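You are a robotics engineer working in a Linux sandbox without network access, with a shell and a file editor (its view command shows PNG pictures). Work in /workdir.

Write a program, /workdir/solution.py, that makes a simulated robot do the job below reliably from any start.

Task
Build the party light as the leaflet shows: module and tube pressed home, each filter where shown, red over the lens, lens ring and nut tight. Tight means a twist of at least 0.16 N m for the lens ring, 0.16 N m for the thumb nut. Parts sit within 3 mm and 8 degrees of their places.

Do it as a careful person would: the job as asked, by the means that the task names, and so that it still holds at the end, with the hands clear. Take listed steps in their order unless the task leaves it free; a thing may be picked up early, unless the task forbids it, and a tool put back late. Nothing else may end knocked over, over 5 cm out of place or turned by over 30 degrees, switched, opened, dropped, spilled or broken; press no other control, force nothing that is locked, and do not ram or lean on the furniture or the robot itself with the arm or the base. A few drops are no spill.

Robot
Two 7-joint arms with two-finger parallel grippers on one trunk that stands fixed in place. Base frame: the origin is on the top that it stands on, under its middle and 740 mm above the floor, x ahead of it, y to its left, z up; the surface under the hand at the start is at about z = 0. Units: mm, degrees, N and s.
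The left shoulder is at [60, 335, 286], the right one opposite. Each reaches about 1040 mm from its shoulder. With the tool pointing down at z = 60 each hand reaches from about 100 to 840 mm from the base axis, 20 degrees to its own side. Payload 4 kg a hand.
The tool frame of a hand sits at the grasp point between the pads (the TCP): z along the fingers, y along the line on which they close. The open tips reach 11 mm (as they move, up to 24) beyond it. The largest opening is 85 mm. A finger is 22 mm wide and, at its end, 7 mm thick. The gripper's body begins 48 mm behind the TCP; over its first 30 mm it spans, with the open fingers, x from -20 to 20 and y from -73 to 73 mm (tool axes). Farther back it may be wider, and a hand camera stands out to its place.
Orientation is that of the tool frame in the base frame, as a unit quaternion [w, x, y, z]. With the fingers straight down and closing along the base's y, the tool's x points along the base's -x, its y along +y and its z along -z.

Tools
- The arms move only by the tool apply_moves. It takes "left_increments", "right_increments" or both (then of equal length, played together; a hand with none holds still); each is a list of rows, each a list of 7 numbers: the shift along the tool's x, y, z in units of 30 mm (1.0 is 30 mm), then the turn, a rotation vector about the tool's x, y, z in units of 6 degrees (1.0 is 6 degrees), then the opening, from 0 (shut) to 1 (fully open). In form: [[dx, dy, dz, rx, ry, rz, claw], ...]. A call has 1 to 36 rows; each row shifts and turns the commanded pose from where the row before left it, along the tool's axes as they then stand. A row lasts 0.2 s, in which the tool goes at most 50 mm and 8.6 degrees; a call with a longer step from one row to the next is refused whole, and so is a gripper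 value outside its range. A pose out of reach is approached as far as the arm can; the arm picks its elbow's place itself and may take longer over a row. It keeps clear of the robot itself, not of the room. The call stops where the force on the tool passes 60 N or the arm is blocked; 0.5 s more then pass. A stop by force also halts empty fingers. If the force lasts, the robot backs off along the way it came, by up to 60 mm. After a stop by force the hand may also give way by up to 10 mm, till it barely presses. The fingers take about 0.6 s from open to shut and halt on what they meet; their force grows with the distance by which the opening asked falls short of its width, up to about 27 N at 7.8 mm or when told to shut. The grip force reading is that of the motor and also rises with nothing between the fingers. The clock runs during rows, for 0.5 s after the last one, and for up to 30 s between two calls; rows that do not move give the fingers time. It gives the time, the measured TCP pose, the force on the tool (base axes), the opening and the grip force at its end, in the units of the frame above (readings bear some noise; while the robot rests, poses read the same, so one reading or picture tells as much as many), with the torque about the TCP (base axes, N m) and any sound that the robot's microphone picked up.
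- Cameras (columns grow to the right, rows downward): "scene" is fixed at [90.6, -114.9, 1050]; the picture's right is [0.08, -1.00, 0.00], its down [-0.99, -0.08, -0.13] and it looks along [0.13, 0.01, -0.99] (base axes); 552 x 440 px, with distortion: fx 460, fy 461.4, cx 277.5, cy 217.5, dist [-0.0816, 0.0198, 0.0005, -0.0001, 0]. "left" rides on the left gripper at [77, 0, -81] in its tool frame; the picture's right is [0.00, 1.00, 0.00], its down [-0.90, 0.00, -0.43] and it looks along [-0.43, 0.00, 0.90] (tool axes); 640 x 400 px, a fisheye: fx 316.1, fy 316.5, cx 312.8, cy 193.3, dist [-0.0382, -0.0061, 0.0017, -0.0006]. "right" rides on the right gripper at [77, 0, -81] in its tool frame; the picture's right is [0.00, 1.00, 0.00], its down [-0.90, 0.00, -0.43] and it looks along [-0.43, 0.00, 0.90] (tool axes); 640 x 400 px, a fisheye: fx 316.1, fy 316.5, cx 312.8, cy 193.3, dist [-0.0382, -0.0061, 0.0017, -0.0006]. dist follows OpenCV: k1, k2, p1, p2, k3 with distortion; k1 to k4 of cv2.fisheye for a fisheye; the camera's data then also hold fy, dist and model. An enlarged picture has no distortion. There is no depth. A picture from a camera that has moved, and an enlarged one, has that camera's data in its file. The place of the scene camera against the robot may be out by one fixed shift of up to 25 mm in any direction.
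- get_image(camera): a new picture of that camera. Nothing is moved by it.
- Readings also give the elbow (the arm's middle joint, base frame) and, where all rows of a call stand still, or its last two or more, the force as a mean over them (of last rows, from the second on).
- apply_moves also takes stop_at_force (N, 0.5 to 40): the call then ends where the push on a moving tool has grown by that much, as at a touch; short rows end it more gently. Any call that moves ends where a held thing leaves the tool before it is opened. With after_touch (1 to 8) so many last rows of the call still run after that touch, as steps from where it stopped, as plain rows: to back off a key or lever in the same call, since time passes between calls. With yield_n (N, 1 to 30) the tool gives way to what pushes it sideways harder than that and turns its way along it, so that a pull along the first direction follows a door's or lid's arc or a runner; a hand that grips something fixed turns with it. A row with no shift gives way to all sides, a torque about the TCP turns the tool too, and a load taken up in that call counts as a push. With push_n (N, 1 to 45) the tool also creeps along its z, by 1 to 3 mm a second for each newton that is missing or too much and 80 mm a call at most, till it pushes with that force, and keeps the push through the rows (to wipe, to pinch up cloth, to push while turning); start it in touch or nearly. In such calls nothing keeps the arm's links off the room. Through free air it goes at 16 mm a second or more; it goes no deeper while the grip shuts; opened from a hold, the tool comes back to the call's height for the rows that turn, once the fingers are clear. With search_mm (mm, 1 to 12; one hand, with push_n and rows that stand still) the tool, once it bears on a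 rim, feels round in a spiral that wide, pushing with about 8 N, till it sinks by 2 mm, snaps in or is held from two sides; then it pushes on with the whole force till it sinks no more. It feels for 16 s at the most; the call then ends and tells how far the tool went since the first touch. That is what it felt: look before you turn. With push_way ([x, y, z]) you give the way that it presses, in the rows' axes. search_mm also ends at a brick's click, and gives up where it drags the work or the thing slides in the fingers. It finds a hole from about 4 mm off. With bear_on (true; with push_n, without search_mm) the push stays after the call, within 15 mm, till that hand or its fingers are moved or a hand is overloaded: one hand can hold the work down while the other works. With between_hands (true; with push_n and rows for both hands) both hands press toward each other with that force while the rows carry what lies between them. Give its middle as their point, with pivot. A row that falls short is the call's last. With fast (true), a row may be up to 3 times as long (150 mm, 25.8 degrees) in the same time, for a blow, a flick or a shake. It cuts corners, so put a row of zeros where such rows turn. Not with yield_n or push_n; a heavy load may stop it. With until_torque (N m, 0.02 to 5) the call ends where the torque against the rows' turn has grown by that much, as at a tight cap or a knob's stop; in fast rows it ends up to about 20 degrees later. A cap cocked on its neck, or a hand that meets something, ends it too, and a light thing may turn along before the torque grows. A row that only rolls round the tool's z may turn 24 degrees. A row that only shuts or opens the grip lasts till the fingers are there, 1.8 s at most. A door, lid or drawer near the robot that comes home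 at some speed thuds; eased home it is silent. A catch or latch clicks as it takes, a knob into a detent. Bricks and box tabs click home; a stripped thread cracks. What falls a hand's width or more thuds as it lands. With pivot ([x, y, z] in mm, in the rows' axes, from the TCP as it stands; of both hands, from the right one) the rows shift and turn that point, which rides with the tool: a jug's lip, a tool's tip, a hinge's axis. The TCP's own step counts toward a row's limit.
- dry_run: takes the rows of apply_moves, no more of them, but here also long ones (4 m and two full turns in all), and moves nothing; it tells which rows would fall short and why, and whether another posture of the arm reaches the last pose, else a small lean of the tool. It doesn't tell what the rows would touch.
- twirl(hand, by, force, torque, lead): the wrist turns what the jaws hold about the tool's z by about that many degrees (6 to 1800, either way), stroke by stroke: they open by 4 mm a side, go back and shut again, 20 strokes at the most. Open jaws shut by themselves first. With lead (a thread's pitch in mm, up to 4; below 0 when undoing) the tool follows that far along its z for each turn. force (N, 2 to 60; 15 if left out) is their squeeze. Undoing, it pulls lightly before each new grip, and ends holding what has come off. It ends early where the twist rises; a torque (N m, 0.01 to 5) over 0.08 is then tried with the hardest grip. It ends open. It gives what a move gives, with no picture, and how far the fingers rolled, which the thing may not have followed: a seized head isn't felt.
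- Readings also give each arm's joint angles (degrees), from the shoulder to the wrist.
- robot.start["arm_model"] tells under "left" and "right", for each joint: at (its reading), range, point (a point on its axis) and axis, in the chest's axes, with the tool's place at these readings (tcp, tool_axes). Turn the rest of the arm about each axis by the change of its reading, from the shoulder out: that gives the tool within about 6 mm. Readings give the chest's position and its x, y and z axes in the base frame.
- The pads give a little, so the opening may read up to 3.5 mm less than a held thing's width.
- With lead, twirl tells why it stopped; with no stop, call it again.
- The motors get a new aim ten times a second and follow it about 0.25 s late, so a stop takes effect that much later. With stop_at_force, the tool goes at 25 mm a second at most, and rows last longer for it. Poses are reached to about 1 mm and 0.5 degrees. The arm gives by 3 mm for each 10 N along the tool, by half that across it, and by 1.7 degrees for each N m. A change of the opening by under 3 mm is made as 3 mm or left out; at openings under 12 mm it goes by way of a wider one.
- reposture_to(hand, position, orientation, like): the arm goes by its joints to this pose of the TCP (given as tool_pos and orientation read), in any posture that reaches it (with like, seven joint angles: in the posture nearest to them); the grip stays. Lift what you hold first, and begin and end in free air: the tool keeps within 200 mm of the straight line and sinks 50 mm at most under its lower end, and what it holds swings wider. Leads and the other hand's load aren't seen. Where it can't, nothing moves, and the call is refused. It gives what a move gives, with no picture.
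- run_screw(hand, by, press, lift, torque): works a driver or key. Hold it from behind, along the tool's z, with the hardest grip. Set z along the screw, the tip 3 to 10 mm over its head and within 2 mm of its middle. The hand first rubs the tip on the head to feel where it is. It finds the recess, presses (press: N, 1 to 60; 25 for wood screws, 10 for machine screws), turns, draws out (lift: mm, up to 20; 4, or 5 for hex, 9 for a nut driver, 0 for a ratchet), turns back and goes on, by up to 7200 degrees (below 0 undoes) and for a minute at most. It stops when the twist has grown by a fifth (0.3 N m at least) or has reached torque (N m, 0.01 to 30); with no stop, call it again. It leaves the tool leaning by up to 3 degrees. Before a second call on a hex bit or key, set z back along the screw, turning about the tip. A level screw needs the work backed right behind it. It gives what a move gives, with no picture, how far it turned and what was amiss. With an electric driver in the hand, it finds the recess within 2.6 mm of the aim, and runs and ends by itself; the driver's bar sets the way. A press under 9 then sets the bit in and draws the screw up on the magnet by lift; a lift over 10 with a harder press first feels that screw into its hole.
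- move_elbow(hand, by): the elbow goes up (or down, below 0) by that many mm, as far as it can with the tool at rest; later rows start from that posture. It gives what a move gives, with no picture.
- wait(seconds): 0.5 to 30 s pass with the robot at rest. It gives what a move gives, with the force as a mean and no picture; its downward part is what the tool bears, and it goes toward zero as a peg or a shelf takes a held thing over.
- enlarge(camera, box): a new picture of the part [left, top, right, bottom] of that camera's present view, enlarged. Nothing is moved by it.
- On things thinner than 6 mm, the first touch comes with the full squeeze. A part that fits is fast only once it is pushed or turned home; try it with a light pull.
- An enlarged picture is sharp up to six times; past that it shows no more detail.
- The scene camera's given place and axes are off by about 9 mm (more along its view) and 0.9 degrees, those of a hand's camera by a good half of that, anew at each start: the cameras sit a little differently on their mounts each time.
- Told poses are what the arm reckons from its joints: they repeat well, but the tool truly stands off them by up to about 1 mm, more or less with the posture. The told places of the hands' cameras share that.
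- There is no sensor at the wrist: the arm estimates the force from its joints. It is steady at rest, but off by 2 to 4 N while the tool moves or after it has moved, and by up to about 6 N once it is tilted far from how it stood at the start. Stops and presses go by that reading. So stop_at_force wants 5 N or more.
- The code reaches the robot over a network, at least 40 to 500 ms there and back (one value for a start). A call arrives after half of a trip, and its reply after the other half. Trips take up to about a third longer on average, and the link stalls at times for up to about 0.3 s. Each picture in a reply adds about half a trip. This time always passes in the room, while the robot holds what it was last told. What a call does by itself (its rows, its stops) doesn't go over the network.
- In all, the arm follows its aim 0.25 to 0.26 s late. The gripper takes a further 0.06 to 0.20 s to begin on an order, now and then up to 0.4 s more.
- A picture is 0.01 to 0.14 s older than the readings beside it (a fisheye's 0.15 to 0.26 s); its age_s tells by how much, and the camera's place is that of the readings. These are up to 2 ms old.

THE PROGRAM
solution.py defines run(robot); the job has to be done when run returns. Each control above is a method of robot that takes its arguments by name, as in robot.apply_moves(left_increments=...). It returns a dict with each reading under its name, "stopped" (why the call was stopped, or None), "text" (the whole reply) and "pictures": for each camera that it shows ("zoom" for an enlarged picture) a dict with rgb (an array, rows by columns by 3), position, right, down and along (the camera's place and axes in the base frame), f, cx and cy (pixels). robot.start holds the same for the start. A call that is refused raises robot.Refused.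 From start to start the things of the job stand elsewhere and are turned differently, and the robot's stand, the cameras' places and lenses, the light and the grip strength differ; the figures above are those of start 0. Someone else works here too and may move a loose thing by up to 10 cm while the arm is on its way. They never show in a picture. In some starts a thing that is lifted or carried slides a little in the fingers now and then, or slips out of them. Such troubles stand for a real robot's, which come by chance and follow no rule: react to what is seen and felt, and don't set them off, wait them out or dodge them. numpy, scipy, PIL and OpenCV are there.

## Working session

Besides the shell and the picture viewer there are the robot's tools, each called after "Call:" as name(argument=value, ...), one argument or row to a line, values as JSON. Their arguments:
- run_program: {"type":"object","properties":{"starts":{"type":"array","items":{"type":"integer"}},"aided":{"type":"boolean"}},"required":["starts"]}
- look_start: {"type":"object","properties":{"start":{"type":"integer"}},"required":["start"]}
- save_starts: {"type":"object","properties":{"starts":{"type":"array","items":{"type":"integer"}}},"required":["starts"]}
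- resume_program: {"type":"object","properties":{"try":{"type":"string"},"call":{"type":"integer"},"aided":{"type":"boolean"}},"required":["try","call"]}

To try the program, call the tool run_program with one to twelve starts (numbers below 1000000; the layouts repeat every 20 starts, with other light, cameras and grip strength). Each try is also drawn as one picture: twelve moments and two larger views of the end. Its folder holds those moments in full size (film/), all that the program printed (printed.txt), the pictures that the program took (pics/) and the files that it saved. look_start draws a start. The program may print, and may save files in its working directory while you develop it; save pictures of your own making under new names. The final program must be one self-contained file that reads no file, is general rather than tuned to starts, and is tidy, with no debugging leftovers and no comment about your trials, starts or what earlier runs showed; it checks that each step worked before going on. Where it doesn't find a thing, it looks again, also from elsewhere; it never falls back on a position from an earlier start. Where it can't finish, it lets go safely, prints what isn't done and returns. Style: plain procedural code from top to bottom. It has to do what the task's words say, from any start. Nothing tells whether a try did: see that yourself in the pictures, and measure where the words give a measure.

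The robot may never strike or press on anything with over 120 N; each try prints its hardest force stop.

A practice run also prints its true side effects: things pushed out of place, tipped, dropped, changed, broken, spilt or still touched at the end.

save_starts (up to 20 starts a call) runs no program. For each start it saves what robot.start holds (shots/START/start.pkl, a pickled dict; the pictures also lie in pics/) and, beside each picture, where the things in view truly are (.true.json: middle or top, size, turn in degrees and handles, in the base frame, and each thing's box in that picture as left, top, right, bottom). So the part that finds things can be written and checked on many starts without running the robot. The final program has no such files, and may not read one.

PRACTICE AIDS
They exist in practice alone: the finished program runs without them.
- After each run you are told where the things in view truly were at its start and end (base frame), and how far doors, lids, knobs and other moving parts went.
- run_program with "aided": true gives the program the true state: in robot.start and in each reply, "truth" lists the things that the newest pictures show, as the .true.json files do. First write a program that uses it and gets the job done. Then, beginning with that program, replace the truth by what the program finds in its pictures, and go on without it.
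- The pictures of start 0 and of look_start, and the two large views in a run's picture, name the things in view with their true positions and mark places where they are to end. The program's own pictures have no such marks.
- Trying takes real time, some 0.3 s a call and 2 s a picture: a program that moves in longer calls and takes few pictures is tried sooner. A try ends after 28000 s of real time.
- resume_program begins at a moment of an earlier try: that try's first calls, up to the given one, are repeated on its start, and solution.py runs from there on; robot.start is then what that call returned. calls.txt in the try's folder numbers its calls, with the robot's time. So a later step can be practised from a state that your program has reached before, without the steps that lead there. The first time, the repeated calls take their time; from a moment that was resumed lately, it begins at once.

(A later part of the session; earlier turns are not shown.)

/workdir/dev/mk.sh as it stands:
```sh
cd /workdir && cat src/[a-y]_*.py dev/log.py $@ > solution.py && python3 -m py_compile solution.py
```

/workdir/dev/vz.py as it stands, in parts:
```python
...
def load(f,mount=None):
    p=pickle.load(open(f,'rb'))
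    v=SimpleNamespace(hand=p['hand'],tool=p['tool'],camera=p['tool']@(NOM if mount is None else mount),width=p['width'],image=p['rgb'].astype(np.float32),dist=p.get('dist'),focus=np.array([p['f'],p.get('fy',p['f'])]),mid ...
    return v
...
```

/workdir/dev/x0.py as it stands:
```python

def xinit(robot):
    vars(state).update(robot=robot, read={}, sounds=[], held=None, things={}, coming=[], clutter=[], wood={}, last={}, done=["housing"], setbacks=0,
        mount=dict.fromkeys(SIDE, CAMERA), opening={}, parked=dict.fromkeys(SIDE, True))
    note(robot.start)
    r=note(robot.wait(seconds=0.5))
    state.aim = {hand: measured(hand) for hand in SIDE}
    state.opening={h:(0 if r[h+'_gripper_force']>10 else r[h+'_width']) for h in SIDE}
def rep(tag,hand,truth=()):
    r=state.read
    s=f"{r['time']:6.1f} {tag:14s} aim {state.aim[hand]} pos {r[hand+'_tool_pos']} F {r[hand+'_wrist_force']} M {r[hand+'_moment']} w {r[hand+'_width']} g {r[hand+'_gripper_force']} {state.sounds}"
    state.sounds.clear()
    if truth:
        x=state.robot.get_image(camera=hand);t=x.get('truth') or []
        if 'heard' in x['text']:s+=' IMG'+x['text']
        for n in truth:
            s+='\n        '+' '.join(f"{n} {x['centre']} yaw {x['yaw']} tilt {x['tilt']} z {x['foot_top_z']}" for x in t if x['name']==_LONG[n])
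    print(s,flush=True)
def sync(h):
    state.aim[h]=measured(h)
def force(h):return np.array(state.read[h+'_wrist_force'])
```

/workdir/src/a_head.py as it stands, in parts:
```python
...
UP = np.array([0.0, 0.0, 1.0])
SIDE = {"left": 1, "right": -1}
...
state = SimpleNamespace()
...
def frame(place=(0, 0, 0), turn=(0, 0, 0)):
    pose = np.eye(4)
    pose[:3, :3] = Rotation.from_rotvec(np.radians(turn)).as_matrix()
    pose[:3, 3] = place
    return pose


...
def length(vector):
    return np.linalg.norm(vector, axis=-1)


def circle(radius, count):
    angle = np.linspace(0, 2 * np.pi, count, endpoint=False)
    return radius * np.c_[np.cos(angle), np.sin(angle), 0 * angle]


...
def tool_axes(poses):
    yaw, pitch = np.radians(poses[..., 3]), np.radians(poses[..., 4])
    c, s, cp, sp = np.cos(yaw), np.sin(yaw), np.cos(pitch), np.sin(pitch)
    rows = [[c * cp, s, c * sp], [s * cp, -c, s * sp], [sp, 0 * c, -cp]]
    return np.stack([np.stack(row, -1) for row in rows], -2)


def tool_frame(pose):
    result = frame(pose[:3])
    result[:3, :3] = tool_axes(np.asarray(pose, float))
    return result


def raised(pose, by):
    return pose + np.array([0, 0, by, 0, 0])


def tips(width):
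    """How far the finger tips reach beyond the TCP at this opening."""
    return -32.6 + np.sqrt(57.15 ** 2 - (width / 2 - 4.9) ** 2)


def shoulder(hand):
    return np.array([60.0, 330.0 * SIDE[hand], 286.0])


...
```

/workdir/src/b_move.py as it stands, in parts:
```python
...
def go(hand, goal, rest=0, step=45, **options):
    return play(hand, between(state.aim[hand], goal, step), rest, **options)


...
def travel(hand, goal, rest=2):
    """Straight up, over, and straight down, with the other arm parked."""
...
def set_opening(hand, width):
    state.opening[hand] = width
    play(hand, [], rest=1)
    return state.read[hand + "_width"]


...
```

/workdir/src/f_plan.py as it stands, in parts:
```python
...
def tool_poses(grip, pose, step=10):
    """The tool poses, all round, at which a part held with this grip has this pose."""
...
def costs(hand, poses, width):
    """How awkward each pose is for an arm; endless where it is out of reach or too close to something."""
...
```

```bash
cd /workdir; cat runs/030_start7/log.txt runs/031_start7/log.txt; grep -h -o "heard: [a-z, ]*" runs/0*/log.txt runs/0*/printed.txt | sort | uniq -c; sed -n '/tighten ring/,+60p' runs/028_start7/log.txt | cut -c1-120 | head -64
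```

```text
 259.8    ! ['stopped in row 14 (left hand): the force on the tool changed by as much as was asked; the commanded pose now l']
 259.8    ! ['stopped in row 14 (left hand): the force on the tool changed by as much as was asked; the commanded pose now l']
 279.7    ! ['stopped in row 2 (left hand): the held thing left the tool; the commanded pose is now the measured one']
     26 heard: pop
      1 heard: pop, thud
     42 heard: snap
      1 heard: thud
 255.2 tighten ring
 256.5 travel left [ 306.1 -127.9  190.   412.7    0. ]
 261.6 measure_base left housing
 261.6   truth housing ([268.0, -124.0, 66.0], 173.0, 0, [0.0, 132.0])
 261.6   fit 38 housing [ 307.2 -127.     0. ] moved [1.1 0.8 0. ] [0.  0.  0.2] q 0.83
 269.9    twist 40 0.13 [1.0, 0.3, 4.3] [307.6, -127.5, 101.1] 43.9
 271.0    ! ['heard: pop']
 271.0    twist 80 -0.01 [1.6, 0.2, 3.7] [307.5, -128.0, 100.9] 43.9
 272.5    twist 120 0.04 [0.0, -1.4, 2.9] [306.9, -128.6, 101.0] 43.9
 274.3    ! ['heard: snap']
 280.9    twist 160 0.01 [-1.9, 1.9, 5.7] [307.0, -127.4, 101.4] 43.9
 281.9    twist 200 0.07 [0.5, -1.1, 4.3] [307.1, -128.0, 101.1] 43.9
 283.1    twist 240 0.04 [0.5, -0.6, 2.5] [306.8, -128.5, 101.0] 43.9
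 291.3    twist 280 -0.03 [-0.3, 2.0, 4.8] [307.2, -127.3, 100.8] 44.4
 292.3    twist 320 0.05 [-1.1, -0.8, 2.6] [307.1, -127.8, 100.7] 44.4
 293.5    twist 360 0.08 [0.0, -3.1, 2.6] [306.9, -128.3, 100.6] 44.4
 301.3    twist 400 -0.06 [-2.0, 3.5, 7.2] [306.9, -127.1, 101.2] 43.9
 302.4    twist 440 0.05 [-0.7, 3.6, 3.7] [306.8, -127.6, 100.9] 43.9
 303.6    twist 480 -0.00 [0.4, -0.5, 4.2] [306.5, -127.9, 100.8] 43.9
 311.2    twist 520 -0.06 [-1.2, 3.2, 3.9] [307.1, -127.1, 101.1] 43.9
 312.2    twist 560 0.05 [0.8, -0.6, 3.8] [307.1, -127.9, 100.9] 43.9
 313.4    twist 600 0.02 [0.4, 0.6, 2.4] [306.7, -128.3, 100.8] 43.9
 321.2    twist 640 0.00 [-0.9, 3.9, 5.8] [306.5, -127.2, 101.5] 44.4
 322.3    twist 680 0.04 [-2.1, 3.1, 6.2] [306.7, -127.6, 101.4] 44.4
 323.4    twist 720 -0.03 [-2.3, 1.3, 5.8] [306.7, -127.9, 101.2] 44.4
 331.5    twist 760 -0.02 [-1.4, 2.6, 8.1] [306.7, -127.1, 102.0] 43.9
 332.6    twist 800 0.08 [-2.2, 1.5, 6.6] [306.8, -127.4, 101.8] 43.9
 333.7    twist 840 -0.07 [-1.8, 0.7, 4.9] [306.6, -127.9, 101.6] 43.9
 341.7    twist 880 0.01 [-1.8, 2.2, 5.4] [306.6, -127.3, 101.1] 43.9
 342.8    twist 920 0.13 [-2.1, -0.6, 4.4] [306.7, -127.6, 100.9] 43.9
 343.9    ! ['heard: pop']
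 343.9    twist 960 0.07 [-0.6, -1.8, 4.7] [307.0, -127.8, 100.8] 43.9
 345.6    ! ['heard: snap']
 352.1    ! ['heard: pop']
 352.1    twist 1000 0.05 [-0.6, -0.9, 2.7] [306.8, -127.5, 99.9] 43.9
 353.2    twist 1040 0.12 [0.5, -0.7, 4.1] [306.8, -128.0, 100.4] 43.9
 354.3    twist 1080 -0.09 [-1.1, -3.7, 3.6] [306.7, -128.5, 100.7] 43.9
 355.8    ! ['heard: snap']
 362.4    twist 1120 0.47 [0.0, 1.6, 3.8] [307.4, -127.7, 100.2] 43.9
 363.2    twist 1130 0.30 [0.8, 0.3, 4.3] [307.8, -128.5, 100.2] 44.4
 364.0    ! ['heard: pop']
 364.0    twist 1140 0.04 [0.6, -2.2, 1.8] [307.7, -129.0, 100.2] 44.4
 365.1    twist 1180 0.02 [-0.4, -2.9, 3.9] [306.6, -129.5, 101.6] 44.4
 366.0    twist 1200 -0.08 [-0.6, -2.2, 4.5] [305.8, -129.5, 101.8] 44.4
 374.2    twist 1240 0.03 [1.1, 0.5, 5.6] [307.2, -128.0, 101.2] 43.9
 375.3    twist 1280 -0.01 [1.1, -1.4, 4.1] [307.0, -129.4, 101.5] 43.9
 376.5    twist 1320 0.00 [-1.9, -3.8, 3.1] [306.0, -129.6, 102.0] 43.9
 384.5    twist 1360 -0.04 [0.8, 0.2, 4.0] [307.6, -128.1, 101.5] 43.9
 385.6    twist 1400 -0.04 [1.0, -3.1, 3.4] [307.9, -129.4, 101.8] 43.9
 386.7    twist 1440 0.03 [-1.9, -1.9, 7.3] [305.5, -129.7, 102.1] 43.9
 394.6    twist 1480 0.03 [-1.5, 1.7, 6.1] [307.3, -128.1, 101.3] 44.4
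 395.7    twist 1520 0.12 [-0.2, -2.4, 4.5] [307.1, -129.7, 101.5] 44.4
 396.8    twist 1560 0.04 [-1.4, -1.4, 5.1] [305.8, -129.6, 102.2] 43.9
 404.8    twist 1600 0.08 [0.4, -0.2, 4.0] [307.1, -128.2, 100.9] 43.7
 405.9    twist 1640 0.04 [-0.3, -1.3, 2.9] [307.2, -129.3, 101.0] 43.7
 407.0    twist 1680 0.14 [-0.4, -4.8, 3.7] [306.1, -130.0, 101.2] 43.7
 415.0    twist 1720 -0.03 [0.5, 0.4, 5.3] [307.3, -127.9, 101.5] 44.4
 416.1    twist 1760 0.16 [0.8, -2.6, 5.1] [307.3, -129.5, 101.4] 44.4
 417.2    twist 1800 0.09 [0.1, -3.5, 4.1] [306.0, -129.6, 101.6] 44.4
 425.2    twist 1840 0.11 [-0.5, 0.7, 2.8] [307.7, -128.3, 101.3] 43.9
 426.3    twist 1880 -0.06 [-0.2, -2.8, 5.2] [307.0, -129.2, 101.4] 43.9
 658.7 tighten ring
 659.6 travel left [ 307.2 -127.   190.   412.9    0. ]
 662.5 measure_base left housing
```

```bash
cd /workdir; cat >> dev/x0.py <<'EOF'
def tgo(h,p,**k):
    for _ in range(3):
        try:return go(h,p,**k)
        except Trouble as e:print('   TROUBLE',e)
EOF
cat > dev/x1.py <<'EOF'

def run(robot):
    xinit(robot);h='left'
    T=('tube','ring','module')
    set_opening(h,53);go(h,raised(state.aim[h],25),rest=3);sync(h)
    base=state.aim[h].copy();base[:2]=307.0,-127.6
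    at=lambda z,d=(0,0),yaw=0:np.r_[base[:2]+d,z,base[3]+yaw,0]
    inward=(shoulder(h)-base[:3])[:2];inward/=length(inward)
    go(h,at(98),rest=1)
    set_opening(h,0);rep('grip',h,T)
    for z in (102,108,116):
        go(h,at(z),rest=1);rep('lift %d'%z,h,T[:1])
    for z in (108,103,100,98,96,94,92,90,88,86,84):
        d=inward*max(0,98-z)*0.2
        go(h,at(z,d),rest=1);snap='snap' in state.sounds;rep('down %d'%z,h)
        if snap:break
    go(h,at(93),rest=1);rep('relax',h,T[:1])
    for d in [*circle(1.5,6),*circle(3,6)]:
        go(h,at(93,d[:2]),rest=1);rep('wiggle',h)
    go(h,at(93),rest=1)
    set_opening(h,53);rep('open',h,T)
    robot.wait(seconds=3)
    go(h,at(98),rest=1);set_opening(h,0);rep('grip',h,T)
    for z in (100,102,104):
        go(h,at(z),rest=1);rep('lift %d'%z,h,T[:1])
EOF
sh dev/mk.sh dev/x0.py dev/x1.py
```

```text
(no output)
```

Call:
resume_program(
  try="029_start7",
  call=137,
  aided=true,
)

```text
start 7: the program ran to its end; ended at 309 s after 50 calls; force stops 0; side effects: light lens is still touched; picture: runs/032_start7/film.png
truly, at the start (base frame, mm): party light housing middle [268.0, -124.0, 66.0], turned 173.0 degrees; filter wheel middle [269.0, -292.0, 12.0], turned -174.0 degrees; red filter middle [109.0, -179.0, 9.0], turned 155.0 degrees; green filter middle [417.0, -108.0, 9.0], turned 158.0 degrees; blue filter middle [294.0, 47.0, 9.0], turned -80.0 degrees; yellow filter middle [25.0, -161.0, 9.0], turned 132.0 degrees; led module middle [401.0, 203.0, 12.0], turned -60.0 degrees; lens tube middle [330.0, 306.0, 21.0], turned -112.0 degrees; lens ring middle [211.0, 22.0, 8.0], turned -95.0 degrees; thumb nut middle [275.0, 234.0, 8.0], turned -126.0 degrees; leaflet middle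 [565.0, 48.0, 133.0], turned -90.0 degrees; lamp holder block middle [195.0, 170.0, 8.0], turned -90.0 degrees; pitch knob middle [355.0, -400.0, 9.0], turned -90.0 degrees; volume knob middle [385.0, -440.0, 9.0], turned -90.0 degrees
truly, at the end (base frame, mm): party light housing middle [269.0, -124.0, 66.0], turned 173.0 degrees; filter wheel middle [269.0, -292.0, 12.0], turned -174.0 degrees; red filter middle [109.0, -179.0, 9.0], turned 155.0 degrees; green filter middle [417.0, -108.0, 9.0], turned 158.0 degrees; blue filter middle [294.0, 47.0, 9.0], turned -80.0 degrees; yellow filter middle [25.0, -161.0, 9.0], turned 132.0 degrees; led module middle [306.0, -129.0, 55.0], turned 54.0 degrees; lens tube middle [306.0, -128.0, 66.0], turned -121.0 degrees; lens ring middle [306.0, -128.0, 89.0], turned 141.0 degrees; thumb nut middle [275.0, 234.0, 8.0], turned -126.0 degrees; pitch knob middle [355.0, -400.0, 9.0], turned -90.0 degrees; leaflet middle [565.0, 48.0, 133.0], turned -90.0 degrees; lamp holder block middle [195.0, 170.0, 8.0], turned -90.0 degrees; volume knob middle [385.0, -440.0, 9.0], turned -90.0 degrees; platter middle [253.0, -485.0, 20.0], turned -90.0 degrees; idler wheel middle [390.0, -500.0, 8.0], turned -90.0 degrees
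     aim [ 306.2 -128.9   93.    52.8    0. ] pos [307.0, -127.7, 96.8] F [-1.5, 4.9, 9.0] M [-0.37, 0.03, 0.14] w 43.7 g 40.1 []
 289.4 wiggle         aim [ 307.8 -128.9   93.    52.8    0. ] pos [307.1, -127.7, 96.8] F [-3.3, 5.2, 9.2] M [-0.41, 0.03, 0.15] w 43.7 g 39.7 []
 290.4 wiggle         aim [ 310.  -127.6   93.    52.8    0. ] pos [307.2, -127.6, 96.8] F [-4.6, 2.9, 8.7] M [-0.42, 0.13, 0.13] w 43.7 g 39.4 []
 291.4 wiggle         aim [ 308.5 -125.    93.    52.8    0. ] pos [307.3, -127.3, 96.8] F [-3.1, -0.1, 7.5] M [-0.4, 0.04, 0.12] w 43.7 g 40.4 []
 292.5 wiggle         aim [ 305.5 -125.    93.    52.8    0. ] pos [307.2, -127.2, 96.8] F [0.4, -0.6, 6.8] M [-0.39, 0.02, 0.12] w 43.7 g 40.1 []
 293.5 wiggle         aim [ 304.  -127.6   93.    52.8    0. ] pos [306.7, -127.4, 96.8] F [2.3, 2.5, 7.5] M [-0.42, 0.05, 0.07] w 43.7 g 39.5 []
 294.6 wiggle         aim [ 305.5 -130.2   93.    52.8    0. ] pos [306.8, -127.7, 96.8] F [-0.6, 5.6, 9.4] M [-0.37, 0.04, 0.04] w 43.7 g 39.8 []
 295.6 wiggle         aim [ 308.5 -130.2   93.    52.8    0. ] pos [307.0, -127.9, 96.9] F [-4.2, 5.9, 10.0] M [-0.35, 0.03, 0.03] w 43.7 g 39.2 []
 298.1 open           aim [ 307.  -127.6   93.    52.8    0. ] pos [306.8, -127.5, 96.7] F [-1.0, 0.7, 0.9] M [-0.37, -0.08, 0.01] w 53.6 g 0.0 []
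        tube [306.0, -129.0, 61.0] yaw -121.0 tilt 0 z [40.0, 82.0]
        ring [306.0, -129.0, 84.0] yaw 141.0 tilt 0 z [76.0, 92.0]
        module [306.0, -129.0, 55.0] yaw 54.0 tilt 0 z [41.0, 69.0]
 304.8 grip           aim [ 307.  -127.6   98.    52.8    0. ] pos [306.8, -126.5, 98.2] F [0.4, 0.7, 1.2] M [-0.2, 0.18, 0.06] w 43.7 g 39.8 []
        tube [306.0, -128.0, 61.0] yaw -121.0 tilt 0 z [40.0, 82.0]
        ring [306.0, -128.0, 84.0] yaw 141.0 tilt 0 z [76.0, 92.0]
        module [306.0, -129.0, 55.0] yaw 54.0 tilt 0 z [41.0, 69.0]
 306.0 lift 100       aim [ 307.  -127.6  100.    52.8    0. ] pos [307.1, -126.4, 99.8] F [0.9, 1.1, 0.8] M [-0.31, 0.16, 0.11] w 43.7 g 39.9 []
        tube [306.0, -128.0, 63.0] yaw -121.0 tilt 0 z [42.0, 84.0]
 307.2 lift 102       aim [ 307.  -127.6  102.    52.8    0. ] pos [306.8, -126.4, 102.0] F [0.5, 1.2, 0.6] M [-0.32, 0.18, 0.1] w 43.7 g 39.5 []
        tube [306.0, -128.0, 65.0] yaw -121.0 tilt 0 z [44.0, 86.0]
 308.5 lift 104       aim [ 307.  -127.6  104.    52.8    0. ] pos [307.0, -126.5, 103.6] F [0.6, 1.4, 0.0] M [-0.4, 0.17, -0.02] w 43.7 g 39.7 []
        tube [306.0, -128.0, 66.0] yaw -121.0 tilt 0 z [45.0, 88.0]
```

```bash
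cd /workdir; cut -c1-600 runs/032_start7/printed.txt | sed 's/  */ /g'
```

```text
 266.4 grip aim [ 307. -127.6 98. 52.8 0. ] pos [307.2, -126.8, 98.1] F [0.4, 1.6, 1.6] M [-0.25, 0.16, 0.06] w 43.7 g 39.4 []
 tube [306.0, -128.0, 62.0] yaw -121.0 tilt 0 z [41.0, 83.0]
 ring [307.0, -128.0, 85.0] yaw 141.0 tilt 0 z [77.0, 93.0]
 module [306.0, -129.0, 55.0] yaw 54.0 tilt 0 z [41.0, 69.0]
 267.6 lift 102 aim [ 307. -127.6 102. 52.8 0. ] pos [307.2, -126.8, 102.0] F [0.4, 0.6, -0.3] M [-0.2, 0.17, -0.09] w 43.7 g 40.1 []
 tube [306.0, -128.0, 66.0] yaw -121.0 tilt 0 z [45.0, 87.0]
 268.9 lift 108 aim [ 307. -127.6 108. 52.8 0. ] pos [307.1, -126.5, 108.0] F [-0.4, 0.6, -0.8] M [-0.14, 0.08, 0.07] w 43.7 g 39.2 []
 tube [306.0, -128.0, 72.0] yaw -121.0 tilt 0 z [51.0, 93.0]
 270.2 lift 116 aim [ 307. -127.6 116. 52.8 0. ] pos [306.8, -127.6, 115.9] F [0.2, 0.4, -0.4] M [-0.27, 0.21, 0.05] w 43.7 g 39.5 []
 tube [306.0, -129.0, 80.0] yaw -121.0 tilt 0 z [59.0, 101.0]
 271.4 down 108 aim [ 307. -127.6 108. 52.8 0. ] pos [306.6, -127.0, 108.2] F [-0.1, 0.2, 0.4] M [-0.21, 0.21, -0.03] w 43.7 g 39.2 []
 272.5 down 103 aim [ 307. -127.6 103. 52.8 0. ] pos [306.7, -127.4, 103.1] F [-0.7, 1.3, -0.2] M [-0.38, 0.06, 0.1] w 43.7 g 39.6 []
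 273.5 down 100 aim [ 307. -127.6 100. 52.8 0. ] pos [307.0, -127.2, 100.0] F [-0.5, 1.3, 0.8] M [-0.25, 0.03, 0.16] w 43.7 g 39.6 []
 274.6 down 98 aim [ 307. -127.6 98. 52.8 0. ] pos [306.9, -127.2, 98.3] F [-0.5, 1.3, 2.1] M [-0.25, 0.03, 0.17] w 43.7 g 39.7 []
 275.6 down 96 aim [ 306.8 -127.2 96. 52.8 0. ] pos [306.9, -127.3, 98.2] F [-0.8, 2.0, 5.1] M [-0.2, 0.06, 0.16] w 43.7 g 39.5 []
 276.6 down 94 aim [ 306.6 -126.9 94. 52.8 0. ] pos [307.0, -127.2, 98.1] F [-1.1, 1.4, 7.8] M [-0.21, 0.09, 0.14] w 43.7 g 39.6 []
 277.7 down 92 aim [ 306.4 -126.5 92. 52.8 0. ] pos [307.2, -127.2, 98.1] F [-1.5, 2.0, 11.4] M [-0.15, 0.12, 0.14] w 43.7 g 39.6 []
 278.7 down 90 aim [ 306.2 -126.2 90. 52.8 0. ] pos [307.2, -127.1, 98.0] F [-1.3, 2.5, 14.5] M [-0.14, 0.12, 0.15] w 43.7 g 39.6 []
 279.8 down 88 aim [ 306.1 -125.8 88. 52.8 0. ] pos [307.2, -127.2, 98.0] F [-1.8, 3.4, 18.1] M [-0.08, 0.15, 0.15] w 43.7 g 39.5 []
 280.8 down 86 aim [ 305.9 -125.5 86. 52.8 0. ] pos [307.0, -127.4, 96.7] F [-1.5, 2.7, 19.1] M [-0.15, 0.17, 0.13] w 43.7 g 39.7 []
 281.9 down 84 aim [ 305.7 -125.1 84. 52.8 0. ] pos [307.0, -127.4, 96.7] F [-2.1, 3.8, 21.0] M [-0.23, 0.12, 0.13] w 43.7 g 39.4 []
 282.9 relax aim [ 307. -127.6 93. 52.8 0. ] pos [307.0, -127.5, 96.8] F [-1.2, 2.8, 8.0] M [-0.41, 0.04, 0.13] w 43.7 g 39.8 []
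 tube [306.0, -129.0, 61.0] yaw -121.0 tilt 0 z [40.0, 82.0]
 284.2 wiggle aim [ 308.5 -127.6 93. 52.8 0. ] pos [307.1, -127.5, 96.8] F [-2.9, 2.8, 8.4] M [-0.42, 0.04, 0.13] w 43.7 g 39.7 []
 285.2 wiggle aim [ 307.8 -126.3 93. 52.8 0. ] pos [307.1, -127.4, 96.7] F [-2.6, 0.5, 7.5] M [-0.38, 0.05, 0.14] w 43.7 g 39.3 []
 286.2 wiggle aim [ 306.2 -126.3 93. 52.8 0. ] pos [307.0, -127.4, 96.7] F [-0.7, 0.3, 7.1] M [-0.37, 0.06, 0.12] w 43.7 g 39.9 []
 287.3 wiggle aim [ 305.5 -127.6 93. 52.8 0. ] pos [307.0, -127.4, 96.7] F [0.0, 1.5, 7.4] M [-0.39, 0.06, 0.1] w 43.7 g 39.6 []
 288.3 wiggle aim [ 306.2 -128.9 93. 52.8 0. ] pos [307.0, -127.7, 96.8] F [-1.5, 4.9, 9.0] M [-0.37, 0.03, 0.14] w 43.7 g 40.1 []
 289.4 wiggle aim [ 307.8 -128.9 93. 52.8 0. ] pos [307.1, -127.7, 96.8] F [-3.3, 5.2, 9.2] M [-0.41, 0.03, 0.15] w 43.7 g 39.7 []
 290.4 wiggle aim [ 310. -127.6 93. 52.8 0. ] pos [307.2, -127.6, 96.8] F [-4.6, 2.9, 8.7] M [-0.42, 0.13, 0.13] w 43.7 g 39.4 []
 291.4 wiggle aim [ 308.5 -125. 93. 52.8 0. ] pos [307.3, -127.3, 96.8] F [-3.1, -0.1, 7.5] M [-0.4, 0.04, 0.12] w 43.7 g 40.4 []
 292.5 wiggle aim [ 305.5 -125. 93. 52.8 0. ] pos [307.2, -127.2, 96.8] F [0.4, -0.6, 6.8] M [-0.39, 0.02, 0.12] w 43.7 g 40.1 []
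 293.5 wiggle aim [ 304. -127.6 93. 52.8 0. ] pos [306.7, -127.4, 96.8] F [2.3, 2.5, 7.5] M [-0.42, 0.05, 0.07] w 43.7 g 39.5 []
 294.6 wiggle aim [ 305.5 -130.2 93. 52.8 0. ] pos [306.8, -127.7, 96.8] F [-0.6, 5.6, 9.4] M [-0.37, 0.04, 0.04] w 43.7 g 39.8 []
 295.6 wiggle aim [ 308.5 -130.2 93. 52.8 0. ] pos [307.0, -127.9, 96.9] F [-4.2, 5.9, 10.0] M [-0.35, 0.03, 0.03] w 43.7 g 39.2 []
 298.1 open aim [ 307. -127.6 93. 52.8 0. ] pos [306.8, -127.5, 96.7] F [-1.0, 0.7, 0.9] M [-0.37, -0.08, 0.01] w 53.6 g 0.0 []
 tube [306.0, -129.0, 61.0] yaw -121.0 tilt 0 z [40.0, 82.0]
 ring [306.0, -129.0, 84.0] yaw 141.0 tilt 0 z [76.0, 92.0]
 module [306.0, -129.0, 55.0] yaw 54.0 tilt 0 z [41.0, 69.0]
 304.8 grip aim [ 307. -127.6 98. 52.8 0. ] pos [306.8, -126.5, 98.2] F [0.4, 0.7, 1.2] M [-0.2, 0.18, 0.06] w 43.7 g 39.8 []
 tube [306.0, -128.0, 61.0] yaw -121.0 tilt 0 z [40.0, 82.0]
 ring [306.0, -128.0, 84.0] yaw 141.0 tilt 0 z [76.0, 92.0]
 module [306.0, -129.0, 55.0] yaw 54.0 tilt 0 z [41.0, 69.0]
 306.0 lift 100 aim [ 307. -127.6 100. 52.8 0. ] pos [307.1, -126.4, 99.8] F [0.9, 1.1, 0.8] M [-0.31, 0.16, 0.11] w 43.7 g 39.9 []
 tube [306.0, -128.0, 63.0] yaw -121.0 tilt 0 z [42.0, 84.0]
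 307.2 lift 102 aim [ 307. -127.6 102. 52.8 0. ] pos [306.8, -126.4, 102.0] F [0.5, 1.2, 0.6] M [-0.32, 0.18, 0.1] w 43.7 g 39.5 []
 tube [306.0, -128.0, 65.0] yaw -121.0 tilt 0 z [44.0, 86.0]
 308.5 lift 104 aim [ 307. -127.6 104. 52.8 0. ] pos [307.0, -126.5, 103.6] F [0.6, 1.4, 0.0] M [-0.4, 0.17, -0.02] w 43.7 g 39.7 []
 tube [306.0, -128.0, 66.0] yaw -121.0 tilt 0 z [45.0, 88.0]
```

```bash
cd /workdir; cat > dev/blob.py <<'EOF'
import sys,pickle,base64
d=pickle.load(open(sys.argv[1],'rb'))
print("\nimport base64\nBLOB=_pk.loads(base64.b64decode(%r))"%base64.b64encode(pickle.dumps({k:({n:p.tolist() for n,p in d[k].items()} if k=='things' else d[k].tolist()) for k in('things','leaflet')})))
EOF
python3 dev/blob.py runs/029_start7/v034.pkl > dev/xb.py
cat >> dev/x0.py <<'EOF'
def xthings():
    state.things={n:np.array(p) for n,p in BLOB['things'].items()};state.leaflet=np.array(BLOB['leaflet'])
    state.parking={h:state.aim[h].copy() for h in SIDE};state.dice=np.random.default_rng(0)
EOF
cat > dev/x1.py <<'EOF'

def run(robot):
    try:print(len(open('/workdir/dev/x0.py').read()),'can read')
    except Exception as e:print(e)
    xinit(robot);h='left';xthings()
    T=('tube','ring','module')
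    set_opening(h,53);go(h,raised(state.aim[h],90),rest=3);sync(h)
    tube=frame((307.0,-127.6,41));state.things['tube']=tube
    for n in('ring','tube','module'):state.things.pop(n)
    best=[]
    for lean in (50,-50,60,-60):
        s=np.sin(np.radians(lean))
        tip=tool_frame([8*s*abs(s),0,12,0,lean]);grip=np.linalg.inv(tip@frame(-tips(40)*UP))
        P=tool_poses(grip,tube);c=costs(h,P,50);best.append((c.min(),lean,P[c.argmin()]))
    print(best)
    pose=min(best,key=itemgetter(0))[2]
    set_opening(h,52);state.parked[h]=False
    travel(h,raised(pose,60));go(h,pose,rest=2,step=5,stop_at_force=8);rep('there',h,T)
    set_opening(h,0);rep('grip',h,T)
    for z in range(-2,-20,-2):
        tgo(h,raised(pose,z),rest=1);snap='snap' in state.sounds;rep('down %d'%z,h)
        if snap:break
    tgo(h,pose,rest=1);rep('relax',h,T)
    set_opening(h,52);rep('open',h,T)
EOF
sh dev/mk.sh dev/xb.py dev/x0.py dev/x1.py
```

```text
(no output)
```

Call:
resume_program(
  try="029_start7",
  call=137,
  aided=true,
)

```text
start 7: the program ran to its end; ended at 294 s after 19 calls; force stops 0; side effects: none; picture: runs/033_start7/film.png
truly, at the start (base frame, mm): party light housing middle [268.0, -124.0, 66.0], turned 173.0 degrees; filter wheel middle [269.0, -292.0, 12.0], turned -174.0 degrees; red filter middle [109.0, -179.0, 9.0], turned 155.0 degrees; green filter middle [417.0, -108.0, 9.0], turned 158.0 degrees; blue filter middle [294.0, 47.0, 9.0], turned -80.0 degrees; yellow filter middle [25.0, -161.0, 9.0], turned 132.0 degrees; led module middle [401.0, 203.0, 12.0], turned -60.0 degrees; lens tube middle [330.0, 306.0, 21.0], turned -112.0 degrees; lens ring middle [211.0, 22.0, 8.0], turned -95.0 degrees; thumb nut middle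 [275.0, 234.0, 8.0], turned -126.0 degrees; leaflet middle [565.0, 48.0, 133.0], turned -90.0 degrees; lamp holder block middle [195.0, 170.0, 8.0], turned -90.0 degrees; pitch knob middle [355.0, -400.0, 9.0], turned -90.0 degrees; volume knob middle [385.0, -440.0, 9.0], turned -90.0 degrees
truly, at the end (base frame, mm): party light housing middle [269.0, -124.0, 66.0], turned 173.0 degrees; filter wheel middle [269.0, -292.0, 12.0], turned -174.0 degrees; red filter middle [109.0, -179.0, 9.0], turned 155.0 degrees; blue filter middle [294.0, 47.0, 9.0], turned -80.0 degrees; yellow filter middle [25.0, -161.0, 9.0], turned 132.0 degrees; led module middle [306.0, -129.0, 55.0], turned 54.0 degrees; lens tube middle [306.0, -129.0, 61.0], turned -121.0 degrees; lens ring middle [306.0, -129.0, 84.0], turned 141.0 degrees; thumb nut middle [275.0, 234.0, 8.0], turned -126.0 degrees; pitch knob middle [355.0, -400.0, 9.0], turned -90.0 degrees; leaflet middle [565.0, 48.0, 133.0], turned -90.0 degrees; lamp holder block middle [195.0, 170.0, 8.0], turned -90.0 degrees; volume knob middle [385.0, -440.0, 9.0], turned -90.0 degrees; platter middle [253.0, -485.0, 20.0], turned -90.0 degrees; idler wheel middle [390.0, -500.0, 8.0], turned -90.0 degrees; turntable plinth middle [270.0, -740.0, 29.0], turned -90.0 degrees
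1490 can read
[(np.float64(-10.0), 50, array([ 317.9, -121.3,   67.5,  210. ,   50. ])), (np.float64(-10.0), -50, array([ 317.9, -121.3,   67.5,   30. ,  -50. ])), (np.float64(0.2529541378954647), 60, array([ 317.3, -118.9,   64.3,  220. ,   60. ])), (np.float64(0.0), -60, array([ 315.7, -117.3,   64.3,   50. ,  -60. ]))]
 282.6 there          aim [ 317.9 -121.3   67.5  210.    50. ] pos [317.6, -121.4, 67.9] F [-1.0, -0.9, 0.1] M [0.03, 0.09, 0.07] w 52.9 g 0.0 []
        tube [307.0, -128.0, 62.0] yaw -121.0 tilt 0 z [41.0, 83.0]
        ring [307.0, -128.0, 85.0] yaw 141.0 tilt 0 z [77.0, 93.0]
        module [306.0, -129.0, 55.0] yaw 54.0 tilt 0 z [41.0, 69.0]
 284.5 grip           aim [ 317.9 -121.3   67.5  210.    50. ] pos [317.6, -121.4, 68.2] F [-1.2, -1.0, 0.2] M [0.05, 0.06, 0.07] w 40.7 g 39.6 []
        tube [306.0, -128.0, 62.0] yaw -121.0 tilt 0 z [41.0, 83.0]
        ring [306.0, -128.0, 85.0] yaw 141.0 tilt 0 z [77.0, 93.0]
        module [306.0, -129.0, 55.0] yaw 54.0 tilt 0 z [41.0, 69.0]
 285.8 down -2        aim [ 317.9 -121.3   65.5  210.    50. ] pos [317.7, -121.6, 68.1] F [-1.2, -0.3, 3.9] M [0.03, 0.12, 0.06] w 40.7 g 39.2 []
 286.8 down -4        aim [ 317.9 -121.3   63.5  210.    50. ] pos [317.8, -121.9, 68.0] F [-1.4, 0.4, 7.4] M [0.02, 0.15, 0.06] w 40.7 g 38.9 []
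 287.9 down -6        aim [ 317.9 -121.3   61.5  210.    50. ] pos [318.0, -122.0, 68.0] F [-1.8, 2.0, 11.3] M [0.04, 0.19, 0.01] w 40.7 g 39.7 []
 288.9 down -8        aim [ 317.9 -121.3   59.5  210.    50. ] pos [318.0, -122.0, 67.9] F [-2.3, 2.1, 14.9] M [0.03, 0.26, 0.0] w 40.7 g 40.0 []
 290.0 down -10       aim [ 317.9 -121.3   57.5  210.    50. ] pos [318.0, -121.9, 67.5] F [-2.1, 4.7, 18.6] M [-0.1, 0.32, 0.04] w 40.7 g 40.0 ['snap']
 291.8 relax          aim [ 317.9 -121.3   67.5  210.    50. ] pos [317.5, -121.6, 66.8] F [-0.2, -2.2, -3.0] M [-0.08, 0.14, 0.03] w 40.7 g 39.4 []
        tube [306.0, -129.0, 61.0] yaw -121.0 tilt 0 z [40.0, 82.0]
        ring [306.0, -129.0, 84.0] yaw 141.0 tilt 0 z [76.0, 92.0]
        module [306.0, -129.0, 55.0] yaw 54.0 tilt 0 z [41.0, 69.0]
 294.2 open           aim [ 317.9 -121.3   67.5  210.    50. ] pos [317.5, -121.5, 65.8] F [-1.5, -0.8, -0.1] M [-0.11, 0.12, 0.2] w 51.5 g 0.1 []
        tube [306.0, -129.0, 61.0] yaw -121.0 tilt 0 z [40.0, 82.0]
        ring [306.0, -129.0, 84.0] yaw 141.0 tilt 0 z [76.0, 92.0]
        module [306.0, -129.0, 55.0] yaw 54.0 tilt 0 z [41.0, 69.0]
```

```bash
cd /workdir; cut -c1-600 runs/033_start7/printed.txt | sed 's/  */ /g' | head -12
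```

```text
1490 can read
[(np.float64(-10.0), 50, array([ 317.9, -121.3, 67.5, 210. , 50. ])), (np.float64(-10.0), -50, array([ 317.9, -121.3, 67.5, 30. , -50. ])), (np.float64(0.2529541378954647), 60, array([ 317.3, -118.9, 64.3, 220. , 60. ])), (np.float64(0.0), -60, array([ 315.7, -117.3, 64.3, 50. , -60. ]))]
 282.6 there aim [ 317.9 -121.3 67.5 210. 50. ] pos [317.6, -121.4, 67.9] F [-1.0, -0.9, 0.1] M [0.03, 0.09, 0.07] w 52.9 g 0.0 []
 tube [307.0, -128.0, 62.0] yaw -121.0 tilt 0 z [41.0, 83.0]
 ring [307.0, -128.0, 85.0] yaw 141.0 tilt 0 z [77.0, 93.0]
 module [306.0, -129.0, 55.0] yaw 54.0 tilt 0 z [41.0, 69.0]
 284.5 grip aim [ 317.9 -121.3 67.5 210. 50. ] pos [317.6, -121.4, 68.2] F [-1.2, -1.0, 0.2] M [0.05, 0.06, 0.07] w 40.7 g 39.6 []
 tube [306.0, -128.0, 62.0] yaw -121.0 tilt 0 z [41.0, 83.0]
 ring [306.0, -128.0, 85.0] yaw 141.0 tilt 0 z [77.0, 93.0]
 module [306.0, -129.0, 55.0] yaw 54.0 tilt 0 z [41.0, 69.0]
 285.8 down -2 aim [ 317.9 -121.3 65.5 210. 50. ] pos [317.7, -121.6, 68.1] F [-1.2, -0.3, 3.9] M [0.03, 0.12, 0.06] w 40.7 g 39.2 []
 286.8 down -4 aim [ 317.9 -121.3 63.5 210. 50. ] pos [317.8, -121.9, 68.0] F [-1.4, 0.4, 7.4] M [0.02, 0.15, 0.06] w 40.7 g 38.9 []
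```

```bash
cd /workdir; cat >> dev/x0.py <<'EOF'
def fix(h,c,back):
    print('   FIX')
    set_opening(h,53);tgo(h,raised(state.aim[h],60))
    pose=np.array([317.9,-121.3,67.5,210.,50.])
    travel(h,raised(pose,60));go(h,pose,rest=1,step=8)
    set_opening(h,0)
    for z in range(-4,-20,-2):
        tgo(h,raised(pose,z),rest=0);snap='snap' in state.sounds;rep('  fix %d'%z,h)
        if snap:break
    tgo(h,raised(pose,-2));set_opening(h,53);go(h,raised(pose,60),step=15)
    travel(h,raised(back,50));go(h,back,rest=1,step=10)
EOF
cat > dev/x1.py <<'EOF'

def run(robot):
    xinit(robot);h='left';xthings();state.parked[h]=False
    for n in('ring','tube','module'):state.things.pop(n)
    T=('tube','ring')
    go(h,raised(state.aim[h],70),step=15)
    c=np.array([306.5,-127.8]);yaw=52.8
    at=lambda z,d=(0,0),y=0:np.r_[c+d,z,yaw+y,0]
    travel(h,at(150));go(h,at(99),rest=1,step=10);rep('there',h,T)
    def shut():
        for w in (46,43,40,0):
            set_opening(h,w);rep('  w %d'%w,h)
    def opened():
        set_opening(h,40);set_opening(h,50);ok='snap' in state.sounds;rep('open',h,T[:1]);return ok
    X,Y=tool_axes(at(0))[:2,0],tool_axes(at(0))[:2,1]
    inward=(shoulder(h)[:2]-c);inward/=length(inward)
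    for way,down in ((Y,0),(-Y,0),(X,0),(-X,0),(Y,6),(-X,6)):
        shut();print(way,down)
        d0=inward*down*0.25
        if down:go(h,at(99-down,d0),rest=1);rep('down',h)
        for k in np.arange(1,9,1.):
            go(h,at(99-down,d0+way*k),rest=0);pop='pop' in state.sounds;rep('side %.1f'%k,h)
            if pop:break
        go(h,at(99-down/2),rest=1);rep('back',h)
        if not opened() and pop:fix(h,c,at(99))
        go(h,at(99))
EOF
sh dev/mk.sh dev/xb.py dev/x0.py dev/x1.py
```

```text
(no output)
```

Call:
resume_program(
  try="033_start7",
  call=19,
  aided=true,
)

```text
start 7: the program crashed; ended at 44 s after 2 calls; force stops 0; side effects: none; picture: runs/034_start7/film.png
truly, at the start (base frame, mm): party light housing middle [268.0, -124.0, 66.0], turned 173.0 degrees; filter wheel middle [269.0, -292.0, 12.0], turned -174.0 degrees; red filter middle [109.0, -179.0, 9.0], turned 155.0 degrees; green filter middle [417.0, -108.0, 9.0], turned 158.0 degrees; blue filter middle [294.0, 47.0, 9.0], turned -80.0 degrees; yellow filter middle [25.0, -161.0, 9.0], turned 132.0 degrees; led module middle [401.0, 203.0, 12.0], turned -60.0 degrees; lens tube middle [330.0, 306.0, 21.0], turned -112.0 degrees; lens ring middle [211.0, 22.0, 8.0], turned -95.0 degrees; thumb nut middle [275.0, 234.0, 8.0], turned -126.0 degrees; leaflet middle [565.0, 48.0, 133.0], turned -90.0 degrees; lamp holder block middle [195.0, 170.0, 8.0], turned -90.0 degrees; pitch knob middle [355.0, -400.0, 9.0], turned -90.0 degrees; volume knob middle [385.0, -440.0, 9.0], turned -90.0 degrees
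truly, at the end (base frame, mm): party light housing middle [268.0, -124.0, 66.0], turned 173.0 degrees; filter wheel middle [269.0, -292.0, 12.0], turned -174.0 degrees; red filter middle [109.0, -179.0, 9.0], turned 155.0 degrees; green filter middle [417.0, -108.0, 9.0], turned 158.0 degrees; blue filter middle [294.0, 47.0, 9.0], turned -80.0 degrees; yellow filter middle [25.0, -161.0, 9.0], turned 132.0 degrees; led module middle [401.0, 203.0, 12.0], turned -60.0 degrees; lens tube middle [330.0, 306.0, 21.0], turned -112.0 degrees; lens ring middle [211.0, 22.0, 8.0], turned -95.0 degrees; thumb nut middle [275.0, 234.0, 8.0], turned -126.0 degrees; lamp holder block middle [195.0, 170.0, 8.0], turned -90.0 degrees; turntable plinth middle [270.0, -740.0, 29.0], turned -90.0 degrees; platter middle [253.0, -485.0, 20.0], turned -90.0 degrees
Traceback (most recent call last):
  File "solution.py", line 1304, in run
    go(h,raised(state.aim[h],70),step=15)
    ~~^^^^^^^^^^^^^^^^^^^^^^^^^^^^^^^^^^^
  File "solution.py", line 291, in go
    return play(hand, between(state.aim[hand], goal, step), rest, **options)
  File "solution.py", line 280, in play
    reply = note(state.robot.apply_moves(**{hand + "_increments": part}, **options))
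                 ~~~~~~~~~~~~~~~~~~~~~~~^^^^^^^^^^^^^^^^^^^^^^^^^^^^^^^^^^^^^^^^^^^
Refused: 1.0011765 is not a number from 0 to 1
```

```bash
cd /workdir; head -3 runs/033_start7/calls.txt;  tail -3 runs/033_start7/calls.txt; cut -c1-600 runs/034_start7/printed.txt | sed 's/  */ /g; s/aim \[.*\] pos/pos/' | head -150
```

```text
1 1.6 s apply_moves
2 1.7 s get_image
3 3.4 s apply_moves
154 291.9 s get_image
155 294.2 s apply_moves
156 294.3 s get_image
Traceback (most recent call last):
 File "solution.py", line 1304, in run
 go(h,raised(state.aim[h],70),step=15)
 ~~^^^^^^^^^^^^^^^^^^^^^^^^^^^^^^^^^^^
 File "solution.py", line 291, in go
 return play(hand, between(state.aim[hand], goal, step), rest, **options)
 File "solution.py", line 280, in play
 reply = note(state.robot.apply_moves(**{hand + "_increments": part}, **options))
 ~~~~~~~~~~~~~~~~~~~~~~~^^^^^^^^^^^^^^^^^^^^^^^^^^^^^^^^^^^^^^^^^^^
Refused: 1.0011765 is not a number from 0 to 1
```

Call:
resume_program(
  try="033_start7",
  call=156,
  aided=true,
)

```text
start 7: the program ran to its end; ended at 542 s after 151 calls; force stops 0; side effects: none; picture: runs/035_start7/film.png
truly, at the start (base frame, mm): party light housing middle [268.0, -124.0, 66.0], turned 173.0 degrees; filter wheel middle [269.0, -292.0, 12.0], turned -174.0 degrees; red filter middle [109.0, -179.0, 9.0], turned 155.0 degrees; green filter middle [417.0, -108.0, 9.0], turned 158.0 degrees; blue filter middle [294.0, 47.0, 9.0], turned -80.0 degrees; yellow filter middle [25.0, -161.0, 9.0], turned 132.0 degrees; led module middle [401.0, 203.0, 12.0], turned -60.0 degrees; lens tube middle [330.0, 306.0, 21.0], turned -112.0 degrees; lens ring middle [211.0, 22.0, 8.0], turned -95.0 degrees; thumb nut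 middle [275.0, 234.0, 8.0], turned -126.0 degrees; leaflet middle [565.0, 48.0, 133.0], turned -90.0 degrees; lamp holder block middle [195.0, 170.0, 8.0], turned -90.0 degrees; pitch knob middle [355.0, -400.0, 9.0], turned -90.0 degrees; volume knob middle [385.0, -440.0, 9.0], turned -90.0 degrees
truly, at the end (base frame, mm): party light housing middle [271.0, -122.0, 66.0], turned 175.0 degrees; filter wheel middle [269.0, -292.0, 12.0], turned -174.0 degrees; red filter middle [109.0, -179.0, 9.0], turned 155.0 degrees; green filter middle [417.0, -108.0, 9.0], turned 158.0 degrees; blue filter middle [294.0, 47.0, 9.0], turned -80.0 degrees; yellow filter middle [25.0, -161.0, 9.0], turned 132.0 degrees; led module middle [309.0, -126.0, 55.0], turned 55.0 degrees; lens tube middle [309.0, -126.0, 61.0], turned -121.0 degrees; lens ring middle [309.0, -126.0, 84.0], turned 134.0 degrees; thumb nut middle [275.0, 234.0, 8.0], turned -126.0 degrees; pitch knob middle [355.0, -400.0, 9.0], turned -90.0 degrees; leaflet middle [565.0, 48.0, 133.0], turned -90.0 degrees; lamp holder block middle [195.0, 170.0, 8.0], turned -90.0 degrees; volume knob middle [385.0, -440.0, 9.0], turned -90.0 degrees; platter middle [253.0, -485.0, 20.0], turned -90.0 degrees; idler wheel middle [390.0, -500.0, 8.0], turned -90.0 degrees
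 [-0.1, 0.4, 0.4] M [-0.1, 0.09, 0.18] w 45.5 g 0.0 []
 482.7   w 43         aim [ 306.5 -127.8   99.    52.8    0. ] pos [307.0, -127.7, 99.5] F [0.5, 0.4, 0.4] M [-0.18, 0.08, 0.19] w 44.4 g 4.8 []
 483.8   w 40         aim [ 306.5 -127.8   99.    52.8    0. ] pos [307.0, -127.7, 99.6] F [0.1, 0.7, 0.5] M [-0.18, 0.08, 0.18] w 44.4 g 18.4 []
 484.8   w 0          aim [ 306.5 -127.8   99.    52.8    0. ] pos [307.0, -127.8, 99.7] F [-0.2, 1.2, 2.8] M [-0.15, 0.1, 0.19] w 44.4 g 39.0 []
[-0.6 -0.8] 6
 485.8 down           aim [ 305.8 -126.5   93.    52.8    0. ] pos [307.0, -127.7, 99.6] F [1.1, 0.9, 10.3] M [0.0, 0.21, 0.16] w 44.4 g 39.0 []
 486.7 side 1.0       aim [ 305.2 -127.3   93.    52.8    0. ] pos [307.0, -127.7, 99.6] F [1.5, 2.6, 12.4] M [0.02, 0.24, 0.15] w 44.4 g 37.9 []
 487.5 side 2.0       aim [ 304.6 -128.1   93.    52.8    0. ] pos [307.0, -127.7, 99.7] F [2.2, 3.8, 12.5] M [0.01, 0.24, 0.18] w 44.4 g 39.0 []
 488.4 side 3.0       aim [ 304.  -128.9   93.    52.8    0. ] pos [307.0, -127.8, 99.7] F [2.9, 5.0, 13.1] M [0.03, 0.28, 0.17] w 44.4 g 38.5 ['pop']
 489.4 back           aim [ 306.5 -127.8   96.    52.8    0. ] pos [307.0, -127.9, 99.6] F [-0.8, 2.7, 8.3] M [-0.02, 0.16, 0.2] w 44.4 g 38.6 []
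 492.2 open           aim [ 306.5 -127.8   96.    52.8    0. ] pos [306.9, -127.8, 99.5] F [0.1, 0.5, 0.3] M [-0.12, 0.13, 0.19] w 50.4 g 0.1 []
        tube [309.0, -126.0, 61.0] yaw -121.0 tilt 0 z [40.0, 82.0]
   FIX
 515.2   fix -4       aim [ 317.9 -121.3   63.5  210.    50. ] pos [317.6, -121.0, 67.5] F [-3.4, 2.2, 9.4] M [0.13, -0.12, 0.0] w 42.3 g 39.3 []
 516.1   fix -6       aim [ 317.9 -121.3   61.5  210.    50. ] pos [317.6, -121.0, 67.5] F [-2.6, 1.9, 13.1] M [0.24, -0.1, -0.07] w 42.3 g 39.4 []
 516.9   fix -8       aim [ 317.9 -121.3   59.5  210.    50. ] pos [317.6, -121.0, 67.5] F [-3.2, 2.9, 16.8] M [0.29, -0.09, -0.04] w 42.3 g 39.3 []
 517.8   fix -10      aim [ 317.9 -121.3   57.5  210.    50. ] pos [317.6, -121.0, 67.4] F [-3.3, 4.0, 20.1] M [0.24, 0.0, -0.02] w 42.3 g 39.8 []
 518.6   fix -12      aim [ 317.9 -121.3   55.5  210.    50. ] pos [317.7, -120.9, 67.2] F [-3.4, 4.7, 21.8] M [0.22, 0.04, -0.04] w 42.1 g 39.2 []
 519.4   fix -14      aim [ 317.9 -121.3   53.5  210.    50. ] pos [317.7, -120.9, 66.7] F [-3.7, 5.8, 24.8] M [0.18, 0.08, -0.03] w 42.1 g 38.9 []
 520.3   fix -16      aim [ 317.9 -121.3   51.5  210.    50. ] pos [317.7, -120.8, 66.2] F [-4.0, 7.0, 28.4] M [0.18, 0.14, -0.01] w 41.6 g 38.3 ['snap']
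```

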